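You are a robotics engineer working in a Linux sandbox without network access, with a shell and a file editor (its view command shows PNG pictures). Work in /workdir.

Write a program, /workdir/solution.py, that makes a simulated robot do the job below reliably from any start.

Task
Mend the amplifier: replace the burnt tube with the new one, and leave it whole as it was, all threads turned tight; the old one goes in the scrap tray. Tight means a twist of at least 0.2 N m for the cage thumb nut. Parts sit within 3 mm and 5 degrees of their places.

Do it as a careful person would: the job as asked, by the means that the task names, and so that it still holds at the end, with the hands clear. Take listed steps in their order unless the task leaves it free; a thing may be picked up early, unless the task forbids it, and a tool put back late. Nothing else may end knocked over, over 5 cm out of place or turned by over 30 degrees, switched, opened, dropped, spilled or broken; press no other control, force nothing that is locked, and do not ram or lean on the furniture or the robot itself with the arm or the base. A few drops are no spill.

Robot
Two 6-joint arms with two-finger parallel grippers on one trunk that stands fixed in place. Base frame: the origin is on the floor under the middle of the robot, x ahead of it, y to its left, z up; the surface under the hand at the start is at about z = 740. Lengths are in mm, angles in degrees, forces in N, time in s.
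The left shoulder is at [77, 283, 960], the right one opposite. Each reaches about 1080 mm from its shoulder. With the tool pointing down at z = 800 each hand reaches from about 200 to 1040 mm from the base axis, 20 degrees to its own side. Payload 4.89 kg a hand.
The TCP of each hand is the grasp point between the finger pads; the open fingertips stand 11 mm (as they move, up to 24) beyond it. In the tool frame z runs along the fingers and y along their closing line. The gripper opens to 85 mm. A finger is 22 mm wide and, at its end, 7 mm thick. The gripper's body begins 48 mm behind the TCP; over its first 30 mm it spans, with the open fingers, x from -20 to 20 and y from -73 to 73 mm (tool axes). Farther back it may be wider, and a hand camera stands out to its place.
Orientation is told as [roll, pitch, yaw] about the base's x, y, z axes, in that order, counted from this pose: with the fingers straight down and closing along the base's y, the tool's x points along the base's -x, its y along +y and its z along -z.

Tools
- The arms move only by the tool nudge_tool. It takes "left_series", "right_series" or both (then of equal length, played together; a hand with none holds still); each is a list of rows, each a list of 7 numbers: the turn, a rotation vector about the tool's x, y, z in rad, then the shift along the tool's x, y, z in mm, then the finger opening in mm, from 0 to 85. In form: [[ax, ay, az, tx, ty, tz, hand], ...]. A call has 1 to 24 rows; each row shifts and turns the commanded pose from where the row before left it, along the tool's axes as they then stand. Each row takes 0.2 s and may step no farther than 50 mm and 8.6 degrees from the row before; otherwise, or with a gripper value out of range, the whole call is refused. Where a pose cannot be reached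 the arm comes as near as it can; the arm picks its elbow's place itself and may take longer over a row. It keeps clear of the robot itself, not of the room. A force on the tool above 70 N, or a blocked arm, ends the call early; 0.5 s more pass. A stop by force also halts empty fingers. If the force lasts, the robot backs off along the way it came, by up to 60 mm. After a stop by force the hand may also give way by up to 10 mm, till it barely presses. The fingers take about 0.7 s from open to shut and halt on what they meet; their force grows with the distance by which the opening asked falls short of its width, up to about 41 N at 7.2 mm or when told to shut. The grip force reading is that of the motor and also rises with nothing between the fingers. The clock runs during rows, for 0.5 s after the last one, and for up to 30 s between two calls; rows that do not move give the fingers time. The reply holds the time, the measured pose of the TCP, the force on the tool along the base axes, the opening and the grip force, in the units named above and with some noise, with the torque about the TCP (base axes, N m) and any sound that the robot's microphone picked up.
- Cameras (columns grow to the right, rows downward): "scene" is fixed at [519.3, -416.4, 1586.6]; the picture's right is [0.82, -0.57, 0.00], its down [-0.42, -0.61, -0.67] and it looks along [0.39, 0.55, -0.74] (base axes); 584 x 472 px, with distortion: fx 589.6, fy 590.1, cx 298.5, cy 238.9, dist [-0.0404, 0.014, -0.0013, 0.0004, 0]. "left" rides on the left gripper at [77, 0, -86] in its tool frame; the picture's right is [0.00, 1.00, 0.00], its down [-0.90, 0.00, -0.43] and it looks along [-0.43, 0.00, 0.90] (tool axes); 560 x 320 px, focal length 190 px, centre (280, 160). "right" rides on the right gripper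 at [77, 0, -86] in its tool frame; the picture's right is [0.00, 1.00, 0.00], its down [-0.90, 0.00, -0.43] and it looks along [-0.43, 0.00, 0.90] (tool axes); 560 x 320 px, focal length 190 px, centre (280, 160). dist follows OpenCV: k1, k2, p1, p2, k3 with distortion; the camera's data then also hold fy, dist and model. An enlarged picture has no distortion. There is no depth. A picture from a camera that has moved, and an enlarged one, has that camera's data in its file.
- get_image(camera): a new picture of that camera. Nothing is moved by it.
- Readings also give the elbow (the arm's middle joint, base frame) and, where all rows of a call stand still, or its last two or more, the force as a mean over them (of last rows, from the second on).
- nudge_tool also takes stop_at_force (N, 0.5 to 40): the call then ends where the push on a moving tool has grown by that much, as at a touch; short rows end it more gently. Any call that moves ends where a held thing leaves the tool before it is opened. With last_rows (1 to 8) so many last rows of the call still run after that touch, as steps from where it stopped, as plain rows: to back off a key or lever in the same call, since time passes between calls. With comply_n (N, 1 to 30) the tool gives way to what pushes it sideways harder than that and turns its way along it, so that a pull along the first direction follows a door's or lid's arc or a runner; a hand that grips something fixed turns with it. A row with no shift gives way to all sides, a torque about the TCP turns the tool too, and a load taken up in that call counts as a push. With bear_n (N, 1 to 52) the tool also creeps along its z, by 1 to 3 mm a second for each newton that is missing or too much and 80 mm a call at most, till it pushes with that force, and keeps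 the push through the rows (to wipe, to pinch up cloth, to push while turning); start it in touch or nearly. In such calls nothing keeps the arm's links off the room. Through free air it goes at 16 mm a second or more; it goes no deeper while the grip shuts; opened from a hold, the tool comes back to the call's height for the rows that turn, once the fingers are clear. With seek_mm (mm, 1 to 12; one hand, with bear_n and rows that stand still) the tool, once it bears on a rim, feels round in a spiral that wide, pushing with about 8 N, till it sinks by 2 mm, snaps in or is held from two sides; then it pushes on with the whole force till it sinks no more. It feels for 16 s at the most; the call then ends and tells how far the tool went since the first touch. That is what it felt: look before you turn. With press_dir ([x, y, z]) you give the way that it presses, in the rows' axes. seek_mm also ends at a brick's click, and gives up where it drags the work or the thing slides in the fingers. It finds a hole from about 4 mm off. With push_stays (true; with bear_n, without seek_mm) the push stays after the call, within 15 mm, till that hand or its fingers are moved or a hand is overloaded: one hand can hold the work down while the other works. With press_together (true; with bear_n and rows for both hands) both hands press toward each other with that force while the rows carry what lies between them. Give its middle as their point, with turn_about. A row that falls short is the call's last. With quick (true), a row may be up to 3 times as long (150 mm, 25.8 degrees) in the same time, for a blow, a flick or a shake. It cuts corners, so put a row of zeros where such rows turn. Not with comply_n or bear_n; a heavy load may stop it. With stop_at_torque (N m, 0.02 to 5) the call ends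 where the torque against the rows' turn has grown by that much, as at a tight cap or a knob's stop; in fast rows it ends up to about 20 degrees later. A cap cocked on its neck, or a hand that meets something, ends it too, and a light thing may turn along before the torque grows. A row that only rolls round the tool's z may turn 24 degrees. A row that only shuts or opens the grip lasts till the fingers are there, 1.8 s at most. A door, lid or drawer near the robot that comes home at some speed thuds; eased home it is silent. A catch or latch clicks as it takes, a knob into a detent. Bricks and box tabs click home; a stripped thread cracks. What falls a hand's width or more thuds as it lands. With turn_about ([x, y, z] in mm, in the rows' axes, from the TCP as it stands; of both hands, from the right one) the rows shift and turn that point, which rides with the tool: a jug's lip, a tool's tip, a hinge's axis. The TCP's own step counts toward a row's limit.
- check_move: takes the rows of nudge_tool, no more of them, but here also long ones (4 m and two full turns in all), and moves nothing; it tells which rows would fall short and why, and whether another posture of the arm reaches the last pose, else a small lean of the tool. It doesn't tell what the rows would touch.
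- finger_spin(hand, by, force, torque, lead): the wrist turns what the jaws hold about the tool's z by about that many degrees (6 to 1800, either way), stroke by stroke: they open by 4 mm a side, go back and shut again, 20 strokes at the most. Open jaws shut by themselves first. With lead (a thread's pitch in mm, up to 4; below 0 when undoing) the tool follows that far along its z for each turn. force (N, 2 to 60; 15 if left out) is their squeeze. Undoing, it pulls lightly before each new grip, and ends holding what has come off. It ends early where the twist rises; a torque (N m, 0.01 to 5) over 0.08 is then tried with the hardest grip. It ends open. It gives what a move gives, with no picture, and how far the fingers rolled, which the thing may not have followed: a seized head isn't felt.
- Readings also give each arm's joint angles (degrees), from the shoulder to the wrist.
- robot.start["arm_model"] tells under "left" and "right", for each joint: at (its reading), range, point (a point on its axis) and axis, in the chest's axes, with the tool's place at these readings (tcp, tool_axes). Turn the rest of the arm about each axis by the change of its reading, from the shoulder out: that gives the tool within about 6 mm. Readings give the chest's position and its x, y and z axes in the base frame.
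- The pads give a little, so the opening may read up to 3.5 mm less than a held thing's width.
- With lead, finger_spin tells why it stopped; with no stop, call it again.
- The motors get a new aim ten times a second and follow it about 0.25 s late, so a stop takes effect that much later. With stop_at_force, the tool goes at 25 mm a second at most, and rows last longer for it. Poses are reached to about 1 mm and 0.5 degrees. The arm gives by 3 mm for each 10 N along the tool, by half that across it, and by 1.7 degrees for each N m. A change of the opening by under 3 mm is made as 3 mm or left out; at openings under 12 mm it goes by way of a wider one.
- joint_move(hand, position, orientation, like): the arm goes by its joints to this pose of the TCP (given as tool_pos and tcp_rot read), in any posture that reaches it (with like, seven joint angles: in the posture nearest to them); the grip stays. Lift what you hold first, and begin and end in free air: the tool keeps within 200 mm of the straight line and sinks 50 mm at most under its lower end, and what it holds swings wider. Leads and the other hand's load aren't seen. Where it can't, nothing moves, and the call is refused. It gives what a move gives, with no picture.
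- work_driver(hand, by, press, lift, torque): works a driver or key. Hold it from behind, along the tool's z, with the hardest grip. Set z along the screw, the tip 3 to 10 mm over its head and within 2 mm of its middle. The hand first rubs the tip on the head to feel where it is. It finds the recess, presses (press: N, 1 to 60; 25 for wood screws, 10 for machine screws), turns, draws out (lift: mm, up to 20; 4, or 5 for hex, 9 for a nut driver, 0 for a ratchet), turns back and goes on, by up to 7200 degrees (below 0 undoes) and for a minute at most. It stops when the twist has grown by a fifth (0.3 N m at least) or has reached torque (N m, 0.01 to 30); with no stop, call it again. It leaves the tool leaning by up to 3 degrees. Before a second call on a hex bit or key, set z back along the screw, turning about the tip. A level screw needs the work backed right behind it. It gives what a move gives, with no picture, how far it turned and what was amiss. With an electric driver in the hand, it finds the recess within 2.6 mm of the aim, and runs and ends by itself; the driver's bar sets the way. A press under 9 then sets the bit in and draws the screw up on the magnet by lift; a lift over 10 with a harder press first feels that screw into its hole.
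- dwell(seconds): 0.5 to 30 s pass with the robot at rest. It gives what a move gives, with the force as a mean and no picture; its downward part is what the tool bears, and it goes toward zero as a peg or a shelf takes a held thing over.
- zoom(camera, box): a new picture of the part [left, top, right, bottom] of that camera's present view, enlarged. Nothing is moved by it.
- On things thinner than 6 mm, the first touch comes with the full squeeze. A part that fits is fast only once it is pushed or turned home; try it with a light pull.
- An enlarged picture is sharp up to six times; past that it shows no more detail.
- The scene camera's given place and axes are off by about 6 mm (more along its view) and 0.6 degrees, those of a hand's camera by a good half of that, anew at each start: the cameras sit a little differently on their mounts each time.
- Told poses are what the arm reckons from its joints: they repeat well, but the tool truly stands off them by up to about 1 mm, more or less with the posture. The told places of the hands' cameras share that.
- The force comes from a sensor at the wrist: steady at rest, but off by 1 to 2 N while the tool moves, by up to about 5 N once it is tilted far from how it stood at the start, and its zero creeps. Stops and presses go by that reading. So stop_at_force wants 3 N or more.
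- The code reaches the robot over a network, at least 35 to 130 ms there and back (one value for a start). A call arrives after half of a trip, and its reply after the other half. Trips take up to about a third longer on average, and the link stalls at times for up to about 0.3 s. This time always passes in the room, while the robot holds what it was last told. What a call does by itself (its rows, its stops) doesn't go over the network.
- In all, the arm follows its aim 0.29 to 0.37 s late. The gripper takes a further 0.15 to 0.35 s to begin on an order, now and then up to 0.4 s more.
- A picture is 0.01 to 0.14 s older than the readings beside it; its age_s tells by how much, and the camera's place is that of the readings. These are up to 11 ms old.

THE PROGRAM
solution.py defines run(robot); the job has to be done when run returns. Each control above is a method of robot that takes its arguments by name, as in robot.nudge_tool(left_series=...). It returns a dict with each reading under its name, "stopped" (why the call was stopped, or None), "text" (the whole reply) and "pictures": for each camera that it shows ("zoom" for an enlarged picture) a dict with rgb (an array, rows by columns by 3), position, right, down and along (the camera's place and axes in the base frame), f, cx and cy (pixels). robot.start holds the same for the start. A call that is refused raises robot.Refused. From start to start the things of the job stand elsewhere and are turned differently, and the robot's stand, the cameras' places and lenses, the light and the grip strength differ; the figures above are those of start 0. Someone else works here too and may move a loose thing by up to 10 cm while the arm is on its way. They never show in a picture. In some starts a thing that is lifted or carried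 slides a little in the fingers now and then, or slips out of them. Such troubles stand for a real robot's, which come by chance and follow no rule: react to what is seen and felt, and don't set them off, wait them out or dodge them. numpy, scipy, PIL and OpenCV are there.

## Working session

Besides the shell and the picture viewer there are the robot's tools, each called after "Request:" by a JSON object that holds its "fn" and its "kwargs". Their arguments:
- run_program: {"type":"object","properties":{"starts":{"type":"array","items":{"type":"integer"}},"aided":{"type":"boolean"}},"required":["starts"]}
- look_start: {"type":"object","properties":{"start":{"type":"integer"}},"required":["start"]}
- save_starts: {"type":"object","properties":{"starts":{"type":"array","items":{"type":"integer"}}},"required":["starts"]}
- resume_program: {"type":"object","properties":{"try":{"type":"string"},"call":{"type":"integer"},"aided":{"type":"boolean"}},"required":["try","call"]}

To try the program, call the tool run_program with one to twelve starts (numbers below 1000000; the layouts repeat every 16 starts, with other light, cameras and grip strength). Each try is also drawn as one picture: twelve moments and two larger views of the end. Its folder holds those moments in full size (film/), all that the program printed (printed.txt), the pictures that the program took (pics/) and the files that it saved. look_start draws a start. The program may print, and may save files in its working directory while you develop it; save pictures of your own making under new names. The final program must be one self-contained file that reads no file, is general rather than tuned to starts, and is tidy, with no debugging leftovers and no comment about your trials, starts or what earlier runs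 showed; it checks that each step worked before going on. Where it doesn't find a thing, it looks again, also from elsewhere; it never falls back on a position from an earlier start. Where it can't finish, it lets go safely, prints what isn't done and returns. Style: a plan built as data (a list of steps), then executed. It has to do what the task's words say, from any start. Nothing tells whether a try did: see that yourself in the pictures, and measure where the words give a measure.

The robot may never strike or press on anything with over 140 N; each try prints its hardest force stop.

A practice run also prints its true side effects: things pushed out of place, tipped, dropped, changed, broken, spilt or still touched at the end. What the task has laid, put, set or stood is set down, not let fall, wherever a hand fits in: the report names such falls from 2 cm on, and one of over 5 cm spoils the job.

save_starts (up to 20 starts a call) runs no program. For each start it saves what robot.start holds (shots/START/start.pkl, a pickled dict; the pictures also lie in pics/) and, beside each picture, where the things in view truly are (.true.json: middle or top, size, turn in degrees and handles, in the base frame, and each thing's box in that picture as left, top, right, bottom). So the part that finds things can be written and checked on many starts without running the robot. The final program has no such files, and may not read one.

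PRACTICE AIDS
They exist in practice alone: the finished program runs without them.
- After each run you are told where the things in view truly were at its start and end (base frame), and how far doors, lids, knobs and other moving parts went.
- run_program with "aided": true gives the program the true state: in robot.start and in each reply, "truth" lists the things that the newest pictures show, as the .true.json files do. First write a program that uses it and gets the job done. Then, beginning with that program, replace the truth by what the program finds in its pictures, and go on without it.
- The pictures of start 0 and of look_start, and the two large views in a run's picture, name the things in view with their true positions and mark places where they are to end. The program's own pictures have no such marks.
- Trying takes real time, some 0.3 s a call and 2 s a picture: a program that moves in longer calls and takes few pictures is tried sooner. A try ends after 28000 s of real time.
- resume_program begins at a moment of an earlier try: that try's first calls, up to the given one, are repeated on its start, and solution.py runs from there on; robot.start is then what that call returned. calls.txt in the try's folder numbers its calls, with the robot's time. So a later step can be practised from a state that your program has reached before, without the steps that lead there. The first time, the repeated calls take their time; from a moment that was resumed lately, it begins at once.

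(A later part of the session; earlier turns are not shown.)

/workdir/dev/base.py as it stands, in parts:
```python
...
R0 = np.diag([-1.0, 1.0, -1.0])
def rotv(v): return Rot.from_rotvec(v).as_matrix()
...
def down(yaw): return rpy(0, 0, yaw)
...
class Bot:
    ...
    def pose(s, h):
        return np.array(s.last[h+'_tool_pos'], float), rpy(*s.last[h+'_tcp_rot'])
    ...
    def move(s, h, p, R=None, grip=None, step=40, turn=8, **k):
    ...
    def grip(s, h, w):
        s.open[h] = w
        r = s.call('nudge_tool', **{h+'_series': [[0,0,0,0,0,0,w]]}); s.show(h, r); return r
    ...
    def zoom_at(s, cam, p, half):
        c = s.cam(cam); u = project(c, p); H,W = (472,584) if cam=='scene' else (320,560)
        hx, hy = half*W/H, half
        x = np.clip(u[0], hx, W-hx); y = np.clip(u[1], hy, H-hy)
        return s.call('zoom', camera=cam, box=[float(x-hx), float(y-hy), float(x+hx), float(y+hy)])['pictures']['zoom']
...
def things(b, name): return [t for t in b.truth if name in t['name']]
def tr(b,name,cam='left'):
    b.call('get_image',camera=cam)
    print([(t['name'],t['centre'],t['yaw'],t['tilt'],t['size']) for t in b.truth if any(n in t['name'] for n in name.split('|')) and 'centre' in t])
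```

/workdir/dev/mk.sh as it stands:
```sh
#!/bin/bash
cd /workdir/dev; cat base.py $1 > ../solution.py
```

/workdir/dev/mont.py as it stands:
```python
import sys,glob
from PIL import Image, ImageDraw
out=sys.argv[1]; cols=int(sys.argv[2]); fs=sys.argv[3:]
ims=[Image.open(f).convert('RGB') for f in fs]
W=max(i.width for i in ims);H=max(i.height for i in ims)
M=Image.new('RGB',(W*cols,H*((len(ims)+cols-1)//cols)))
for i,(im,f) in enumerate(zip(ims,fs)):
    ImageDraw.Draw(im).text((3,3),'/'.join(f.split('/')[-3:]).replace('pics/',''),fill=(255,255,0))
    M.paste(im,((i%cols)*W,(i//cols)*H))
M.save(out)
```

```bash
cd /workdir; d=$(ls -d runs/* | tail -1); echo $d; cut -c1-160 $d/printed.txt | head -32; python3 dev/mont.py pics/m.png 3 $(ls $d/pics/*zoom.png | tail -5) $(ls $d/pics/*scene.png | tail -1)
```

```text
runs/009_start0
503.5 left [869.9, 140.1, 960.5] [-0.2, -0.1, 90.0] F [0.1, 0.0, -0.3] T [-0.01, 0.04, -0.01] w 28.1 g 40.8  []
505.9 left [898.9, 439.9, 960.2] [-0.2, -0.1, 90.0] F [-0.2, -0.6, -0.1] T [0.09, -0.01, 0.01] w 28.1 g 41.2  []
507.4 left [899.1, 440.1, 819.8] [-0.2, -0.1, 90.0] F [0.5, -0.1, 0.3] T [-0.01, 0.1, 0.04] w 28.1 g 41.5  []
508.9 left [899.3, 440.0, 808.9] [-0.2, -0.1, 90.0] F [-0.4, -0.1, 1.6] T [0.0, 0.02, 0.02] w 28.1 g 41.0 stopped in row 1 (left hand): the force on the tool ch
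510.2 left [899.3, 440.0, 808.8] [-0.1, -0.1, 90.0] F [0.0, 0.1, 0.6] T [-0.01, 0.03, 0.01] w 40.0 g 0.0  []
511.8 left [899.4, 440.1, 940.2] [-0.1, 0.2, 90.0] F [-0.1, -0.3, 0.2] T [0.04, -0.01, -0.01] w 40.0 g 0.1  []
[('red screening can', [899.0, 441.0, 782.0], -90.0, 0, [30.0, 28.0, 62.0])]
515.2 left [780.7, 139.5, 940.7] [-0.3, -45.3, 0.5] F [-0.9, -0.4, 1.4] T [0.09, 0.08, 0.04] w 30.0 g 0.1  []
516.3 left [821.1, 139.5, 884.1] [-0.4, -45.2, 0.6] F [-1.6, -0.5, 1.8] T [0.1, 0.01, 0.09] w 30.0 g 0.0  []
517.3 left [842.3, 139.4, 852.6] [-0.5, -45.2, 0.6] F [-1.6, -1.2, 1.7] T [0.17, 0.02, 0.15] w 30.0 g 0.0  []
518.8 left [857.0, 139.5, 838.9] [-0.5, -45.3, 0.6] F [-1.4, -1.0, 1.9] T [0.14, 0.07, 0.12] w 30.0 g 0.0  []
520.5 left [856.9, 139.8, 838.7] [-0.4, -45.3, 0.7] F [-1.9, 0.2, 1.7] T [0.14, 0.02, 0.15] w 21.6 g 41.2  []
521.5 left [856.9, 139.8, 838.7] [-0.5, -45.2, 0.7] F [-1.9, -0.6, -0.9] T [0.14, 0.04, 0.15] w 21.6 g 40.5  []
522.4 left [856.9, 139.8, 838.7] [-0.5, -45.2, 0.7] F [-3.0, -0.8, -4.7] T [0.13, 0.04, 0.14] w 21.6 g 41.3  []
523.3 left [857.0, 139.8, 838.8] [-0.5, -45.1, 0.7] F [-3.9, -0.8, -8.0] T [0.08, 0.08, 0.1] w 21.6 g 40.5  []
524.4 left [857.5, 140.0, 843.1] [-0.5, -45.3, 0.6] F [-1.5, -0.4, 1.5] T [0.07, 0.04, 0.08] w 21.6 g 40.9  ['heard: pop']
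525.4 left [857.0, 139.9, 843.8] [-0.5, -45.3, 0.6] F [-1.4, -0.5, 1.3] T [0.1, 0.02, 0.08] w 21.6 g 40.7  []
526.3 left [857.1, 140.0, 845.7] [-0.5, -45.2, 0.6] F [-1.7, -0.7, 1.3] T [0.12, 0.0, 0.08] w 21.6 g 40.3  []
527.2 left [857.2, 139.9, 848.7] [-0.5, -45.2, 0.6] F [-1.6, -1.1, 1.2] T [0.14, 0.01, 0.11] w 21.6 g 40.6  []
[('burnt tube', [870.0, 140.0, 839.0], -90.0, 0, [22.0, 22.0, 53.0])]
528.3 left [857.2, 139.7, 845.8] [-0.5, -45.3, 0.6] F [-1.5, -0.6, 1.6] T [0.1, 0.06, 0.09] w 21.6 g 41.0  []
529.2 left [857.4, 139.9, 843.8] [-0.5, -45.3, 0.6] F [-1.4, -0.5, 1.6] T [0.1, 0.05, 0.08] w 21.6 g 40.8  []
530.1 left [857.0, 139.7, 842.7] [-0.5, -45.3, 0.6] F [-1.3, -0.5, 1.7] T [0.11, 0.08, 0.08] w 21.6 g 40.9  []
531.1 left [857.2, 139.8, 841.7] [-0.5, -45.3, 0.6] F [-1.4, -0.8, 1.7] T [0.13, 0.06, 0.11] w 21.6 g 41.1  []
532.0 left [857.2, 139.8, 840.6] [-0.5, -45.3, 0.6] F [-1.2, -0.9, 1.8] T [0.14, 0.09, 0.12] w 21.6 g 40.7  []
532.9 left [857.2, 139.8, 839.8] [-0.5, -45.3, 0.6] F [-1.2, -0.9, 2.5] T [0.15, 0.06, 0.13] w 21.6 g 41.2  []
533.9 left [857.2, 139.8, 839.7] [-0.5, -45.4, 0.6] F [-1.1, -0.6, 4.3] T [0.12, 0.0, 0.1] w 21.6 g 40.8  []
534.8 left [857.0, 139.8, 839.7] [-0.5, -45.5, 0.6] F [-1.0, -0.7, 6.2] T [0.14, 0.03, 0.11] w 21.6 g 40.8  []
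535.7 left [857.0, 139.7, 839.6] [-0.5, -45.6, 0.6] F [-1.3, -0.6, 7.9] T [0.14, -0.03, 0.1] w 21.6 g 41.3  []
536.7 left [856.9, 139.6, 839.5] [-0.5, -45.7, 0.7] F [-1.1, -0.7, 9.6] T [0.14, -0.01, 0.12] w 21.6 g 40.7  []
537.6 left [856.9, 139.6, 839.5] [-0.5, -45.8, 0.7] F [-1.3, -0.5, 11.3] T [0.14, -0.04, 0.12] w 21.6 g 40.0  []
538.5 left [856.8, 139.6, 839.4] [-0.5, -45.9, 0.7] F [-1.6, -0.3, 13.0] T [0.14, -0.07, 0.1] w 21.6 g 40.9  []
```

View /workdir/pics/m.png

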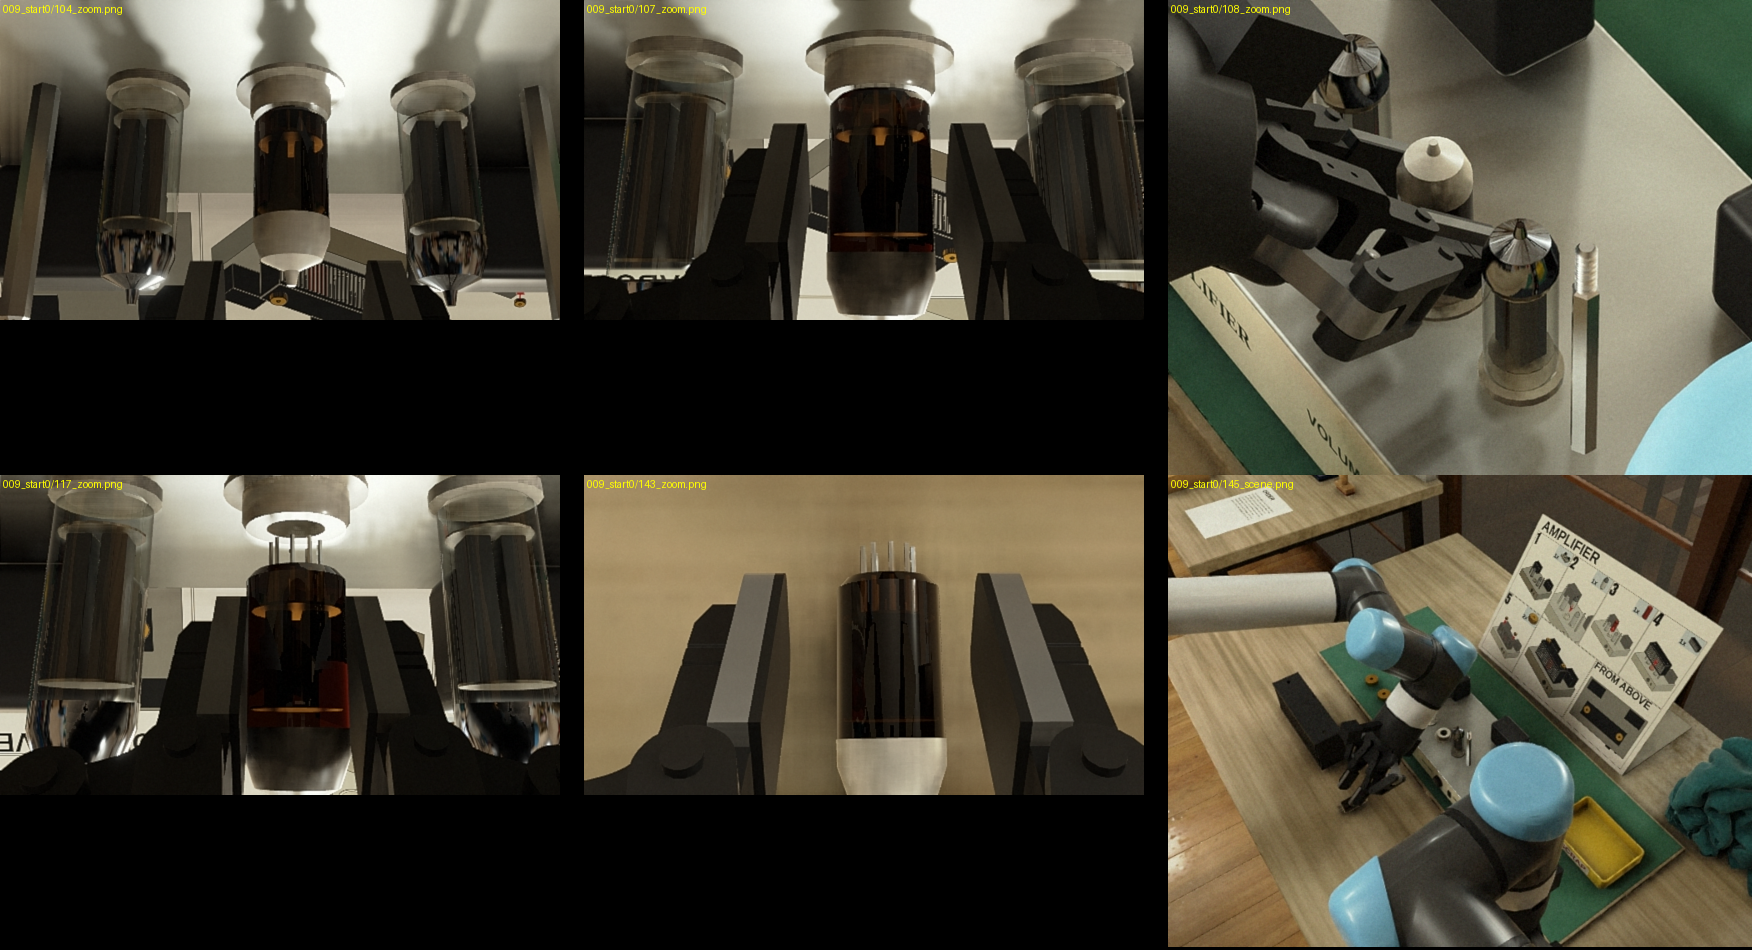

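```bash
cd /workdir/dev; tail -1 ../runs/009_start0/calls.txt; cat >> base.py <<'E'
def leaned(heading, lean):
    return rotv([0,0,np.radians(heading)])@rotv([0,-np.radians(lean),0])@R0
def quiet(b,f,*a,**k):
    sh=b.show; b.show=lambda h,r:None
    r=f(*a,**k); b.show=sh; return r
def exact(b,h,p,R):
    quiet(b,b.move,h,p,R)
    for i in range(2):
        m,M=b.pose(h)
        if np.linalg.norm(m-p)<.35: break
        c,C=b.cmd[h]; b.cmd[h]=(c+.7*(m-c),M); quiet(b,b.move,h,p,R)
E
cat > e8.py <<'E'
def run(robot):
    b = Bot(robot); b.open['left']=32; h='right'; q=lambda *a,**k: quiet(b,b.move,*a,**k)
    q('left',[600,300,900],leaned(0,0))
    R=down(49); c=np.array([858,-138,762.])
    q(h,c+[0,0,70],R,grip=34); q(h,c+[0,0,17],R); b.grip(h,0); q(h,c+[0,0,60],R)
    R=down(90); q(h,[640,0,820],R); q(h,[640,0,775],R); b.move(h,[640,0,760],R,stop_at_force=3.5); b.grip(h,30); q(h,[640,0,850],R)
    tr(b,'new tube',h); c=np.array(things(b,'new tube')[0]['centre'])
    q(h,[520,-350,950],down(0))
    h='left'; R=leaned(90,-45); cross=c+[0,-4.5,0]; p=cross-20*R[:,2]
    q(h,p+[0,0,60],R,grip=34); b.zoom_at(h,c,40); exact(b,h,p+[0,0,15],R); b.move(h,p,R,stop_at_force=4); b.grip(h,0)
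    b.zoom_at(h,c,50)
    q(h,p+[0,0,100],R); R=leaned(0,45); P=np.array([870,140,824.])-20*R[:,2]
    q(h,P+[-130,0,50],R); b.zoom_at(h,b.pose(h)[0]+20*R[:,2],50); exact(b,h,P+[0,0,25],R); tr(b,'new tube')
    for off in ([4,0],[3,0],[2,0],[1,0],[-2,0],[-3,0],[0,2],[0,3]):
        exact(b,h,P+[*off,12],R); print(off); b.move(h,P+[*off,2],R,step=2,stop_at_force=6)
        tr(b,'new tube')
    exact(b,h,P+[0,0,12],R); q(h,P+[0,0,0],R,step=3)
    for dz in (-4,-8,-12,-16,-20):
        r=b.move(h,P+[0,0,dz],R,step=2)
        if 'snap' in r['text']: break
    q(h,P,R); b.grip(h,28); tr(b,'new tube'); b.zoom_at(h,[870,140,825],50)
    q(h,P-50*R[:,2],R); q(h,[800,200,950],down(90)); b.zoom_at(h,[870,140,830],50)
    # can
    R=down(90); q(h,[899.3,440.5,950],R,grip=42); q(h,[899.3,440.5,830],R); b.zoom_at(h,[899,440,800],50); q(h,[899.3,440.5,808.5],R); b.grip(h,0); b.zoom_at(h,[899,440,790],60)
    q(h,[899,440,960],R); q(h,[870,140,960],R); P=np.array([870,140,859.5])
    for off in ([3,0],[0,3],[0,-2],[0,0]):
        exact(b,h,P+[*off,58],R); print(off); b.move(h,P+[*off,2],R,step=5,stop_at_force=6); tr(b,'can')
    for dz in (-3,-6,-9,-12,-15):
        r=b.move(h,P+[0,0,dz],R,step=2)
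        if 'snap' in r['text']: break
    q(h,P,R); b.grip(h,40); tr(b,'can'); q(h,[870,140,960],R)
    # cage
    q(h,[700,330,960],R,grip=70); exact(b,h,np.array([700,330,850.]),R); b.zoom_at(h,[700,330-74,813],30); q(h,[700,330,807.5],R); b.grip(h,0); b.zoom_at(h,[700,330-74,813],30)
    q(h,[700,330,975],R); q(h,[870,140,975],R); P=np.array([870,140,867.5]); exact(b,h,P+[0,0,95],R)
    for off in ([3,0],[2,0],[0,2],[0,-1.5],[0,0]):
        exact(b,h,P+[*off,20],R); b.zoom_at(h,[870,66,890],27); print(off); b.move(h,P+[*off,-3],R,step=3,stop_at_force=5); tr(b,'tube cage')
    b.grip(h,70); q(h,[870,140,940],R); tr(b,'tube cage')
E
./mk.sh e8.py
```

```text
129 552.7 s get_image
```

Request:
{"fn": "resume_program", "kwargs": {"try": "009_start0", "call": 129, "aided": true}}

```text
start 0: the program ran to its end; ended at 722 s after 152 calls; force stops 0; side effects: none; picture: runs/010_start0/film.png
truly, at the start (base frame, mm): black tube cage middle [870.0, 140.0, 836.0], turned -90.0 degrees; new tube middle [857.0, -137.0, 762.0], turned -41.0 degrees; red screening can middle [870.0, 140.0, 833.0], turned -90.0 degrees; cage thumb nut middle [870.0, 214.0, 879.0], turned -90.0 degrees; cage thumb nut middle [870.0, 66.0, 879.0], turned -90.0 degrees; amp scrap top [960.0, -150.0, 755.0], turned -90.0 degrees
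truly, at the end (base frame, mm): black tube cage middle [870.0, 140.0, 836.0], turned -89.0 degrees; red screening can middle [870.0, 140.0, 833.0], turned -90.0 degrees; cage thumb nut middle [850.0, 320.0, 757.0], turned 90.0 degrees; cage thumb nut middle [850.0, 370.0, 757.0], turned -89.0 degrees; burnt tube middle [688.0, 141.0, 751.0], turned -90.0 degrees; amp scrap top [960.0, -150.0, 755.0], turned -90.0 degrees; amplifier chassis middle [895.0, 140.0, 818.0], turned -90.0 degrees; amplifier repair board middle [940.0, 140.0, 751.0], turned -90.0 degrees; tube amplifier leaflet middle [1193.0, 136.0, 873.0], turned -89.0 degrees; scrap tray middle [960.0, -150.0, 765.0], turned -90.0 degrees
.1] F [-0.1, -0.6, 0.4] T [0.06, 0.02, 0.02] w 28.1 g 41.2  []
[('red screening can', [870.0, 140.0, 839.0], -90.0, 0, [30.0, 28.0, 62.0])]
671.8 left [870.0, 139.5, 856.4] [0.1, 0.1, 90.1] F [-0.3, -0.1, 0.3] T [0.01, -0.02, 0.02] w 28.1 g 40.3  []
673.0 left [870.2, 139.5, 856.3] [0.1, 0.1, 90.1] F [-0.8, 0.0, 5.4] T [0.0, 0.02, 0.03] w 28.1 g 40.8  []
674.1 left [870.7, 139.5, 856.0] [0.0, 0.1, 90.1] F [-1.5, 0.2, 10.8] T [0.02, 0.06, 0.03] w 28.1 g 40.7  []
675.2 left [870.8, 139.6, 855.9] [0.0, 0.1, 90.1] F [-3.0, 0.6, 16.2] T [0.04, 0.11, 0.03] w 28.1 g 40.4  []
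676.4 left [870.0, 139.7, 854.9] [0.0, 0.1, 90.1] F [-4.6, 0.7, 19.5] T [0.02, 0.15, 0.01] w 28.1 g 41.0  ['heard: snap']
679.5 left [870.1, 139.7, 855.0] [0.1, 0.1, 90.2] F [-0.5, -0.4, 0.5] T [0.02, -0.04, 0.03] w 40.0 g 0.1  []
[('red screening can', [870.0, 140.0, 833.0], -90.0, 0, [30.0, 28.0, 62.0])]
691.4 left [699.5, 330.3, 806.9] [-0.2, -0.2, 90.0] F [-0.5, -0.6, 0.5] T [-0.14, -0.01, -0.01] w 52.0 g 39.8  []
[3, 0]
698.9 left [872.9, 140.5, 882.9] [-0.2, -0.2, 90.0] F [0.3, -0.6, 0.9] T [0.07, 0.05, 0.04] w 52.0 g 40.2 stopped in row 4 (left hand): the force on the tool changed by as much []
[('black tube cage', [873.0, 140.0, 852.0], -90.0, 0, [180.0, 52.0, 73.0])]
[2, 0]
703.4 left [872.3, 139.7, 882.6] [-0.1, 0.0, 90.2] F [-0.5, -0.7, 0.9] T [-0.02, 0.09, 0.11] w 52.0 g 40.2 stopped in row 5 (left hand): the force on the tool changed by as much []
[('black tube cage', [872.0, 139.0, 852.0], -89.0, 0, [180.0, 52.0, 73.0])]
[0, 2]
708.2 left [869.8, 141.3, 875.0] [0.2, 0.3, 90.0] F [0.1, -0.9, -1.7] T [0.0, 0.01, -0.02] w 52.0 g 40.2 stopped in row 7 (left hand): the force on the tool changed by as much []
[('black tube cage', [870.0, 141.0, 845.0], -90.0, 1, [180.0, 52.0, 73.0])]
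[0, -1.5]
713.5 left [870.0, 139.3, 867.7] [0.2, 0.2, 90.1] F [0.7, 2.4, -1.9] T [0.04, 0.02, 0.07] w 52.0 g 41.0 stopped in row 8 (left hand): the force on the tool changed by as much []
[('black tube cage', [870.0, 139.0, 837.0], -90.0, 0, [180.0, 52.0, 73.0])]
[0, 0]
719.1 left [870.3, 140.4, 867.1] [-0.1, -0.1, 90.2] F [0.3, -0.5, -1.4] T [0.11, 0.05, 0.04] w 52.0 g 40.4 stopped in row 8 (left hand): the force on the tool changed by as much []
[('black tube cage', [870.0, 140.0, 837.0], -89.0, 0, [180.0, 52.0, 73.0])]
720.5 left [870.3, 140.3, 867.3] [0.0, -0.1, 90.2] F [-0.2, -0.5, 0.4] T [0.06, -0.01, 0.04] w 70.4 g 0.0  []
[('black tube cage', [870.0, 140.0, 836.0], -89.0, 0, [180.0, 52.0, 73.0])]
```

```bash
cd /workdir; d=$(ls -d runs/* | tail -1); echo $d; sed 's/stopped in row/ST/; s/(left hand): the force on the tool changed by as much//; s/, \[[0-9., ]*\])\]/)/' $d/printed.txt | cut -c1-150 | head -60; python3 dev/mont.py pics/m.png 4 $(ls $d/pics/*zoom.png | tail -14)
```

```text
runs/010_start0
561.3 right [858.8, -138.6, 779.1] [-0.1, 0.1, 48.9] F [0.2, -0.8, 1.1] T [0.17, -0.01, -0.02] w 20.8 g 41.1  []
567.0 right [640.9, -0.2, 768.1] [-0.1, 0.2, 89.7] F [-0.1, -1.2, 1.4] T [0.18, -0.02, 0.0] w 20.8 g 40.3 ST 1 (right hand): the force on the tool cha
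568.4 right [640.8, -0.2, 768.1] [-0.1, 0.2, 89.7] F [-0.3, -1.5, 0.4] T [0.22, -0.04, -0.01] w 30.4 g 0.1  []
[('new tube', [641.0, 0.0, 750.0], 0.0, 90)
578.8 left [641.1, 9.5, 764.6] [-0.2, 45.2, 89.6] F [-1.3, 1.8, 2.1] T [0.04, -0.18, 0.23] w 35.2 g 0.1  []
580.1 left [640.9, 9.6, 764.9] [-0.1, 45.2, 89.7] F [-1.9, 2.0, 3.2] T [-0.02, -0.13, 0.21] w 20.8 g 40.8  []
[('new tube', [870.0, 140.0, 853.0], -165.0, 0)
[4, 0]
592.5 left [860.1, 139.9, 846.0] [0.0, -45.0, 0.0] F [-1.1, -0.8, 2.8] T [0.11, 0.04, 0.1] w 20.8 g 41.1 ST 5  []
[('new tube', [874.0, 140.0, 836.0], -165.0, 0)
[3, 0]
597.1 left [859.0, 140.2, 845.9] [0.0, -45.0, 0.0] F [-1.4, -1.1, 2.9] T [0.14, 0.07, 0.12] w 20.8 g 41.1 ST 5  []
[('new tube', [873.0, 141.0, 836.0], -165.0, 0)
[2, 0]
600.9 left [856.7, 140.0, 843.6] [0.0, -44.8, 0.0] F [-4.9, -0.9, 1.3] T [0.15, 0.19, 0.15] w 20.8 g 40.5 ST 5  []
[('new tube', [871.0, 140.0, 834.0], -165.0, 0)
[1, 0]
604.4 left [857.2, 139.8, 844.7] [0.0, -45.0, 0.0] F [-1.7, -1.1, 2.0] T [0.17, 0.08, 0.13] w 20.8 g 41.1 ST 5  []
[('new tube', [872.0, 140.0, 835.0], -165.0, 0)
[-2, 0]
609.1 left [854.9, 140.0, 841.1] [-0.1, -45.2, 0.0] F [1.4, -2.1, 1.5] T [0.09, -0.02, 0.1] w 20.8 g 40.6 ST 5  []
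[('new tube', [869.0, 140.0, 831.0], -165.0, 0)
[-3, 0]
613.7 left [852.3, 139.7, 845.9] [0.3, -45.0, -0.2] F [-1.3, -1.0, 3.2] T [0.13, 0.08, 0.11] w 20.8 g 41.0 ST 5  []
[('new tube', [867.0, 140.0, 836.0], -165.0, 0)
[0, 2]
618.6 left [854.9, 142.4, 845.6] [0.0, -45.7, 0.1] F [-1.2, -1.0, 2.6] T [0.14, 0.06, 0.12] w 20.8 g 40.7 ST 5  []
[('new tube', [870.0, 143.0, 836.0], -165.0, 1)
[0, 3]
623.2 left [855.1, 143.2, 845.8] [0.2, -45.4, -0.6] F [-1.6, -0.7, 2.5] T [0.11, 0.02, 0.1] w 20.8 g 40.8 ST 5  []
[('new tube', [870.0, 143.0, 836.0], -166.0, 1)
627.1 left [855.8, 139.8, 840.1] [-0.1, -45.3, 0.1] F [-2.3, -0.6, 11.4] T [0.16, -0.03, 0.13] w 20.8 g 40.6  []
628.2 left [855.7, 139.6, 839.8] [-0.1, -45.7, 0.1] F [-3.2, -0.1, 18.1] T [0.17, -0.12, 0.16] w 20.8 g 41.3  []
629.3 left [855.5, 139.8, 838.7] [-0.1, -45.5, 0.1] F [-5.7, -1.0, 22.4] T [0.19, 0.08, 0.13] w 20.8 g 40.9  ['heard: snap']
631.6 left [856.6, 140.6, 838.0] [0.2, -44.9, -0.2] F [-1.4, -1.1, 1.8] T [0.15, 0.04, 0.14] w 27.6 g 0.0  []
[('new tube', [870.0, 140.0, 829.0], -165.0, 0)
642.7 left [898.5, 440.8, 807.3] [0.2, 0.3, 90.1] F [-0.1, -0.4, 0.5] T [0.02, 0.0, 0.03] w 28.1 g 41.2  []
[3, 0]
652.8 left [872.2, 140.0, 863.0] [-0.1, -0.1, 90.1] F [-0.5, -0.3, 2.9] T [0.04, 0.05, 0.02] w 28.1 g 41.1  []
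[('red screening can', [872.0, 140.0, 841.0], -90.0, 0)
[0, 3]
659.0 left [869.8, 142.2, 862.7] [0.0, 0.5, 89.6] F [1.4, -3.9, 2.9] T [-0.07, -0.03, 0.04] w 28.1 g 40.7  []
[('red screening can', [870.0, 142.0, 841.0], -90.0, 0)
[0, -2]
665.2 left [870.3, 137.8, 862.7] [-0.3, -0.1, 90.1] F [-0.2, -0.3, 3.1] T [0.05, 0.08, 0.03] w 28.1 g 40.6  []
[('red screening can', [870.0, 138.0, 841.0], -90.0, 0)
[0, 0]
670.4 left [869.9, 139.5, 861.3] [0.2, 0.1, 90.1] F [-0.1, -0.6, 0.4] T [0.06, 0.02, 0.02] w 28.1 g 41.2  []
[('red screening can', [870.0, 140.0, 839.0], -90.0, 0)
671.8 left [870.0, 139.5, 856.4] [0.1, 0.1, 90.1] F [-0.3, -0.1, 0.3] T [0.01, -0.02, 0.02] w 28.1 g 40.3  []
673.0 left [870.2, 139.5, 856.3] [0.1, 0.1, 90.1] F [-0.8, 0.0, 5.4] T [0.0, 0.02, 0.03] w 28.1 g 40.8  []
674.1 left [870.7, 139.5, 856.0] [0.0, 0.1, 90.1] F [-1.5, 0.2, 10.8] T [0.02, 0.06, 0.03] w 28.1 g 40.7  []
675.2 left [870.8, 139.6, 855.9] [0.0, 0.1, 90.1] F [-3.0, 0.6, 16.2] T [0.04, 0.11, 0.03] w 28.1 g 40.4  []
676.4 left [870.0, 139.7, 854.9] [0.0, 0.1, 90.1] F [-4.6, 0.7, 19.5] T [0.02, 0.15, 0.01] w 28.1 g 41.0  ['heard: snap']
679.5 left [870.1, 139.7, 855.0] [0.1, 0.1, 90.2] F [-0.5, -0.4, 0.5] T [0.02, -0.04, 0.03] w 40.0 g 0.1  []
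[('red screening can', [870.0, 140.0, 833.0], -90.0, 0)
691.4 left [699.5, 330.3, 806.9] [-0.2, -0.2, 90.0] F [-0.5, -0.6, 0.5] T [-0.14, -0.01, -0.01] w 52.0 g 39.8  []
[3, 0]
698.9 left [872.9, 140.5, 882.9] [-0.2, -0.2, 90.0] F [0.3, -0.6, 0.9] T [0.07, 0.05, 0.04] w 52.0 g 40.2 ST 4  []
[('black tube cage', [873.0, 140.0, 852.0], -90.0, 0)
```

View /workdir/pics/m.png

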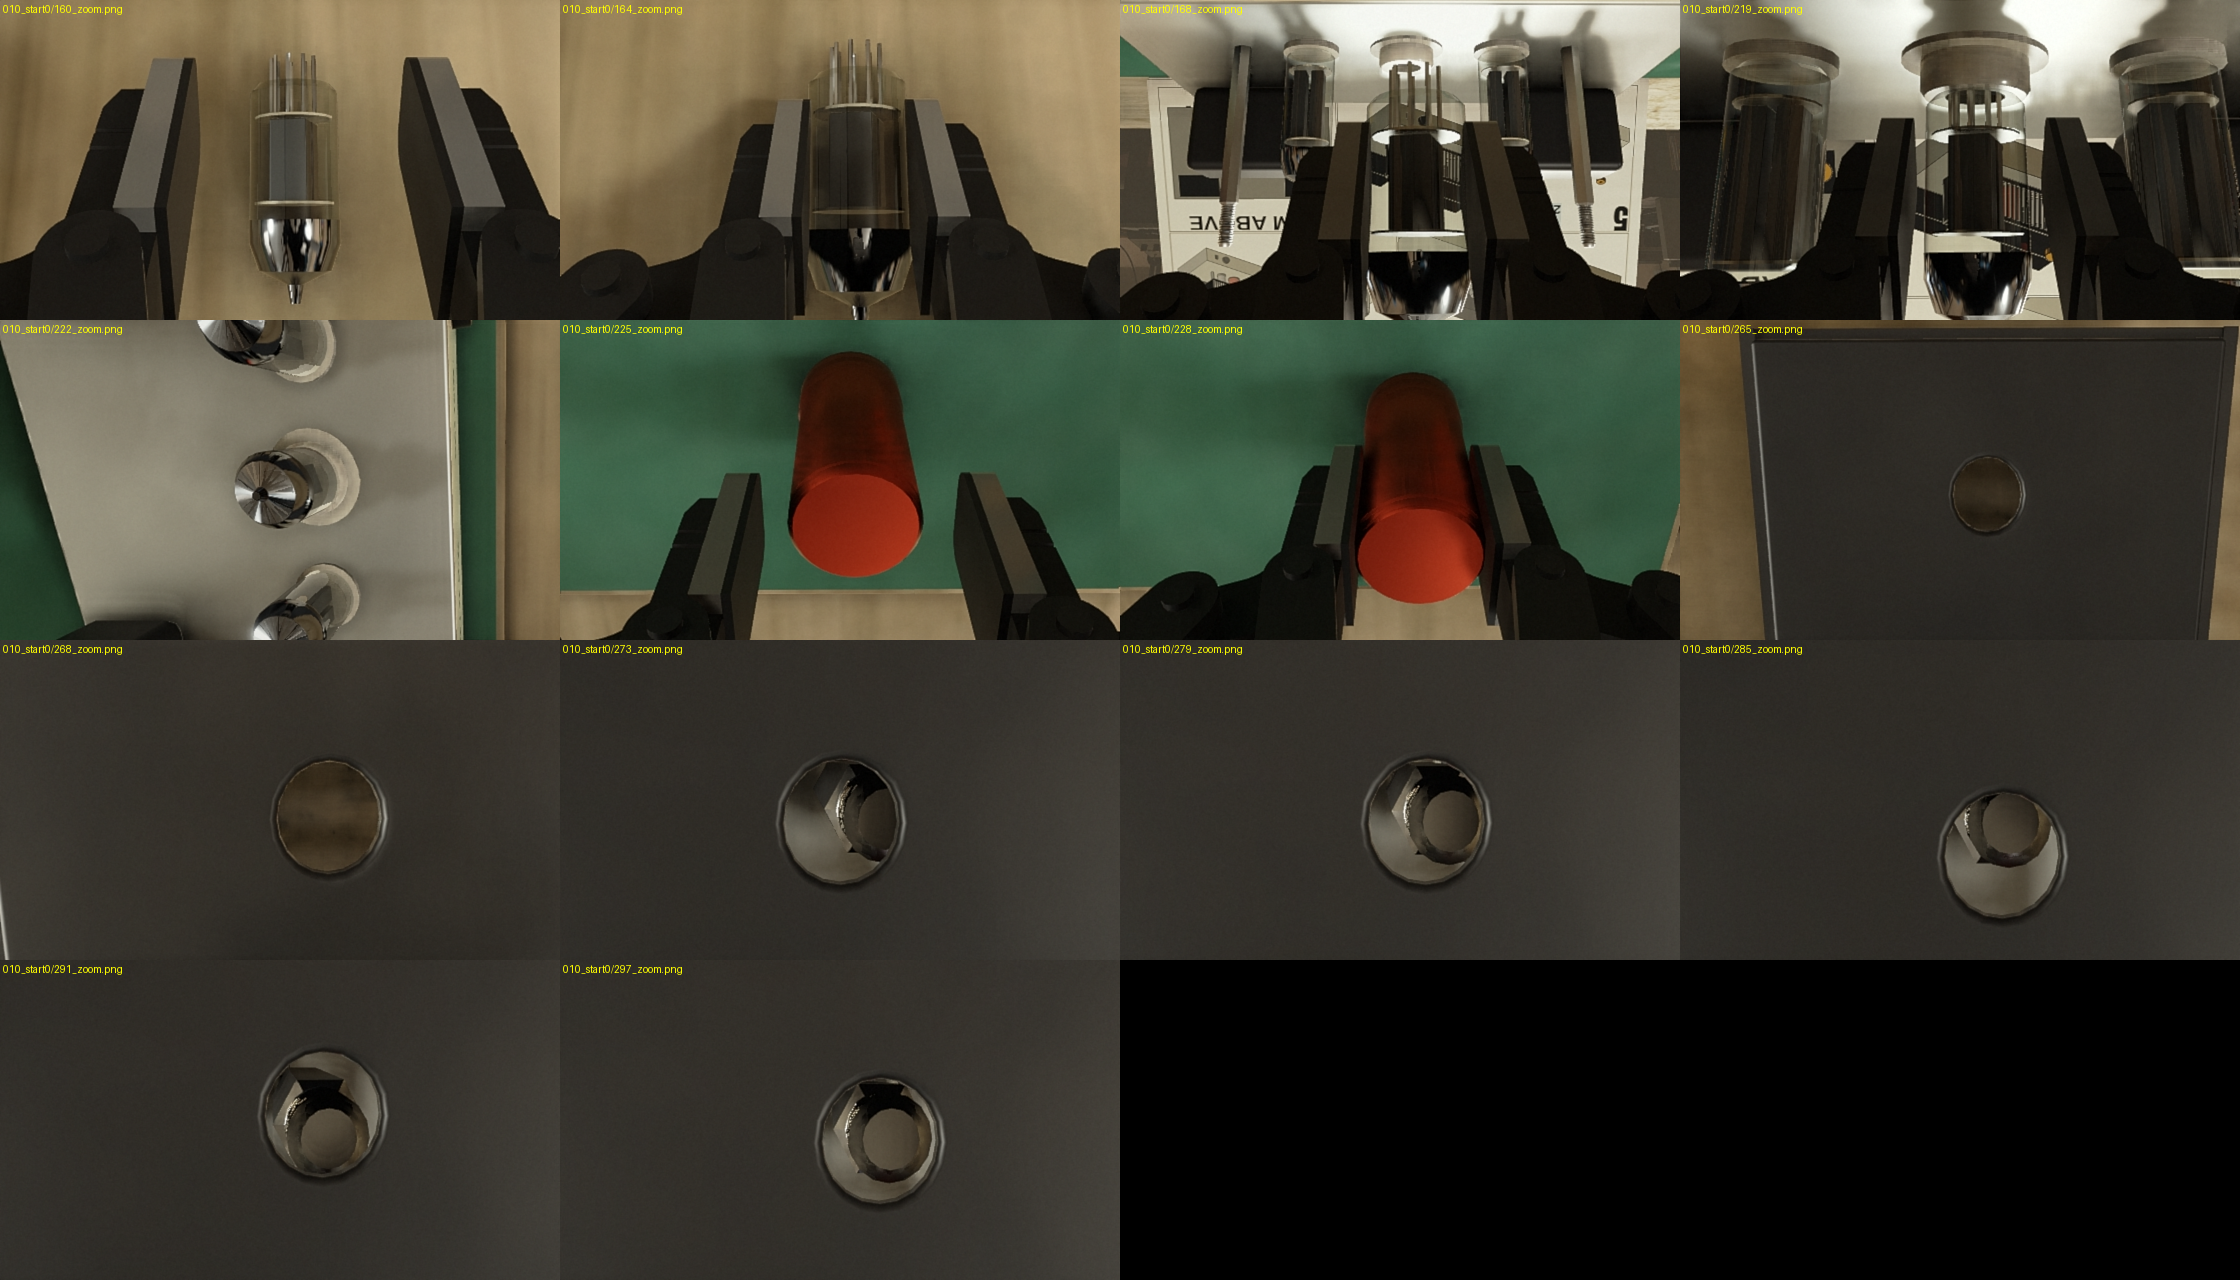

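```bash
cd /workdir; ls; ls dev runs; cat dev/base.py; cat dev/mk.sh; cat dev/lg.py
```

```text
dev
pics
runs
shots
solution.py
start0
dev:
base.py
e1.py
e2.py
e3.py
e4.py
e5.py
e6.py
e7.py
e8.py
lg.py
mk.sh
mont.py
reach.py
t.py

runs:
002_start0
003_start0
004_start0
005_start0
006_start0
007_start0
008_start1
008_start10
008_start11
008_start12
008_start2
008_start3
008_start4
008_start5
008_start6
008_start7
008_start8
008_start9
009_start0
010_start0
import numpy as np, cv2, pickle, time
from scipy.spatial.transform import Rotation as Rot
R0 = np.diag([-1.0, 1.0, -1.0])
def rotv(v): return Rot.from_rotvec(v).as_matrix()
def rpy(roll, pitch, yaw): return Rot.from_euler('xyz', [roll, pitch, yaw], degrees=True).as_matrix() @ R0
def to_rpy(R): return Rot.from_matrix(R @ R0.T).as_euler('xyz', degrees=True)
def down(yaw): return rpy(0, 0, yaw)
class Kin:
    def __init__(s, start, hand):
        m = start['arm_model'][hand]
        C = np.array(start['chest axes'], float).T; c = np.array(start['chest position'], float)
        k = [0, 1, 3, 4, 5, 6]
        s.at = np.array(m['at'])[k]; s.range = np.array(m['range'])[k]
        s.point = np.array(m['point'])[k] @ C.T + c
        s.axis = np.array(m['axis'])[k] @ C.T
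        s.axis /= np.linalg.norm(s.axis, axis=1)[:, None]
        s.tcp = C @ m['tcp'] + c
        s.R = Rot.from_matrix(C @ np.array(m['tool_axes']).T).as_matrix()
    def fk(s, q):
        R = np.eye(3); t = np.zeros(3); P = []; A = []
        for i in range(6):
            P.append(R @ s.point[i] + t); A.append(R @ s.axis[i])
            Ri = cv2.Rodrigues(s.axis[i] * np.radians(q[i] - s.at[i]))[0]
            t = t + R @ (s.point[i] - Ri @ s.point[i]); R = R @ Ri
        return R @ s.tcp + t, R @ s.R, np.array(P), np.array(A)
    def ik(s, p, R, q0):
        q = np.array(q0, float)
        for it in range(80):
            pp, RR, P, A = s.fk(q)
            e = np.r_[p - pp, 300 * cv2.Rodrigues(R @ RR.T)[0].ravel()]
            if np.linalg.norm(e) < 0.05: return q
            J = np.vstack([np.cross(A, pp - P).T, 300 * A.T])
            d = np.degrees(np.linalg.solve(J.T @ J + 30 * np.eye(6), J.T @ e))
            q = np.clip(q + d * min(1, 20 / np.abs(d).max()), s.range[:, 0], s.range[:, 1])
        return None
def unit(v): v=np.asarray(v,float); return v/np.linalg.norm(v)
class Bot:
    def __init__(s, robot):
        s.r = robot; s.last = robot.start; s.n=0; s.cmd={}
        s.open = {h: min(85, max(0,s.last[h+'_width'])) for h in ('left','right')}
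        s.pics = dict(robot.start.get('pictures',{})); s.truth=robot.start.get('truth')
    def call(s, name, **k):
        r = getattr(s.r, name)(**k)
        if 'left_tool_pos' in r: s.last = r
        s.pics.update(r.get('pictures', {}))
        if 'truth' in r: s.truth = r['truth']
        return r
    def pose(s, h):
        return np.array(s.last[h+'_tool_pos'], float), rpy(*s.last[h+'_tcp_rot'])
    def rows(s, h, way, grip, step=40, turn=8):
        p, R = s.cmd.get(h) or s.pose(h); out = []
        for p1, R1 in way:
            p1 = np.array(p1, float); w = Rot.from_matrix(R.T @ R1).as_rotvec()
            n = max(1, int(np.ceil(max(np.linalg.norm(p1-p)/step, np.degrees(np.linalg.norm(w))/turn))))
            d = (p1-p)/n
            for i in range(n):
                out.append([*(w/n), *(R.T @ d), grip]); R = R @ rotv(w/n)
            p = p1
        return [[float(x) for x in r] for r in out]
    def move(s, h, p, R=None, grip=None, step=40, turn=8, **k):
        if grip is not None: s.open[h] = grip
        if R is None: R = (s.cmd.get(h) or s.pose(h))[1]
        rows = s.rows(h, [(p, R)], s.open[h], step, turn)
        for i in range(0, len(rows), 24):
            r = s.call('nudge_tool', **{h+'_series': rows[i:i+24]}, **k)
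            if r['stopped']: break
        s.cmd[h] = None if r['stopped'] or 'bear_n' in k or 'comply_n' in k else (np.array(p,float), R)
        s.show(h, r); return r
    def grip(s, h, w):
        s.open[h] = w
        r = s.call('nudge_tool', **{h+'_series': [[0,0,0,0,0,0,w]]}); s.show(h, r); return r
    def show(s, h, r):
        print(r.get('clock'), h, r[h+'_tool_pos'], r[h+'_tcp_rot'], 'F', r[h+'_force'], 'T', r[h+'_ft_torque'], 'w', r[h+'_width'], 'g', r[h+'_grasp_force'], (r['stopped'] or '')[:70], [l for l in r['text'].split('\n') if not l.startswith(('left','right','chest','clock','stopped'))])
    def cam(s, h):
        if h=='scene': return s.pics['scene']
        p,R=s.pose(h)
        return dict(position=p+R@[77,0,-86], right=R@[0,1,0], down=R@[-.9026,0,-.4305], along=R@[-.4305,0,.9026], f=189.9,cx=280,cy=160)
    def zoom_at(s, cam, p, half):
        c = s.cam(cam); u = project(c, p); H,W = (472,584) if cam=='scene' else (320,560)
        hx, hy = half*W/H, half
        x = np.clip(u[0], hx, W-hx); y = np.clip(u[1], hy, H-hy)
        return s.call('zoom', camera=cam, box=[float(x-hx), float(y-hy), float(x+hx), float(y+hy)])['pictures']['zoom']
def project(c, p):
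    d = np.asarray(p, float) - c['position']
    z = d @ c['along']
    return np.stack([c['cx'] + c['f']*(d @ c['right'])/z, c['cy'] + c['f']*(d @ c['down'])/z], -1)
def things(b, name): return [t for t in b.truth if name in t['name']]
def tr(b,name,cam='left'):
    b.call('get_image',camera=cam)
    print([(t['name'],t['centre'],t['yaw'],t['tilt'],t['size']) for t in b.truth if any(n in t['name'] for n in name.split('|')) and 'centre' in t])
def leaned(heading, lean):
    return rotv([0,0,np.radians(heading)])@rotv([0,-np.radians(lean),0])@R0
def quiet(b,f,*a,**k):
    sh=b.show; b.show=lambda h,r:None
    r=f(*a,**k); b.show=sh; return r
def exact(b,h,p,R):
    quiet(b,b.move,h,p,R)
    for i in range(2):
        m,M=b.pose(h)
        if np.linalg.norm(m-p)<.35: break
        c,C=b.cmd[h]; b.cmd[h]=(c+.7*(m-c),M); quiet(b,b.move,h,p,R)
#!/bin/bash
cd /workdir/dev; cat base.py $1 > ../solution.py
import pickle,glob,re,numpy as np,cv2
from PIL import Image, ImageDraw
def logs(run):
    out={}
    for d in glob.glob(f'/workdir/runs/{run}_start*'):
        try: out[int(d.split('start')[-1])]=pickle.load(open(d+'/log.pkl','rb'))
        except Exception as e: print(d,e)
    return dict(sorted(out.items()))
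def mont(ims,cols,path='/workdir/pics/m.png',labels=None,scale=1):
    ims=[Image.fromarray(np.ascontiguousarray(i if i.ndim==3 else np.dstack([i]*3)).astype(np.uint8)) for i in ims]
    if scale!=1: ims=[i.resize((int(i.width*scale),int(i.height*scale)),Image.LANCZOS) for i in ims]
    W=max(i.width for i in ims);H=max(i.height for i in ims)
    M=Image.new('RGB',(W*cols,H*((len(ims)+cols-1)//cols)))
    for i,im in enumerate(ims):
        if labels: ImageDraw.Draw(im).text((3,3),str(labels[i]),fill=(255,255,0))
        M.paste(im,((i%cols)*W,(i//cols)*H))
    M.save(path)
```

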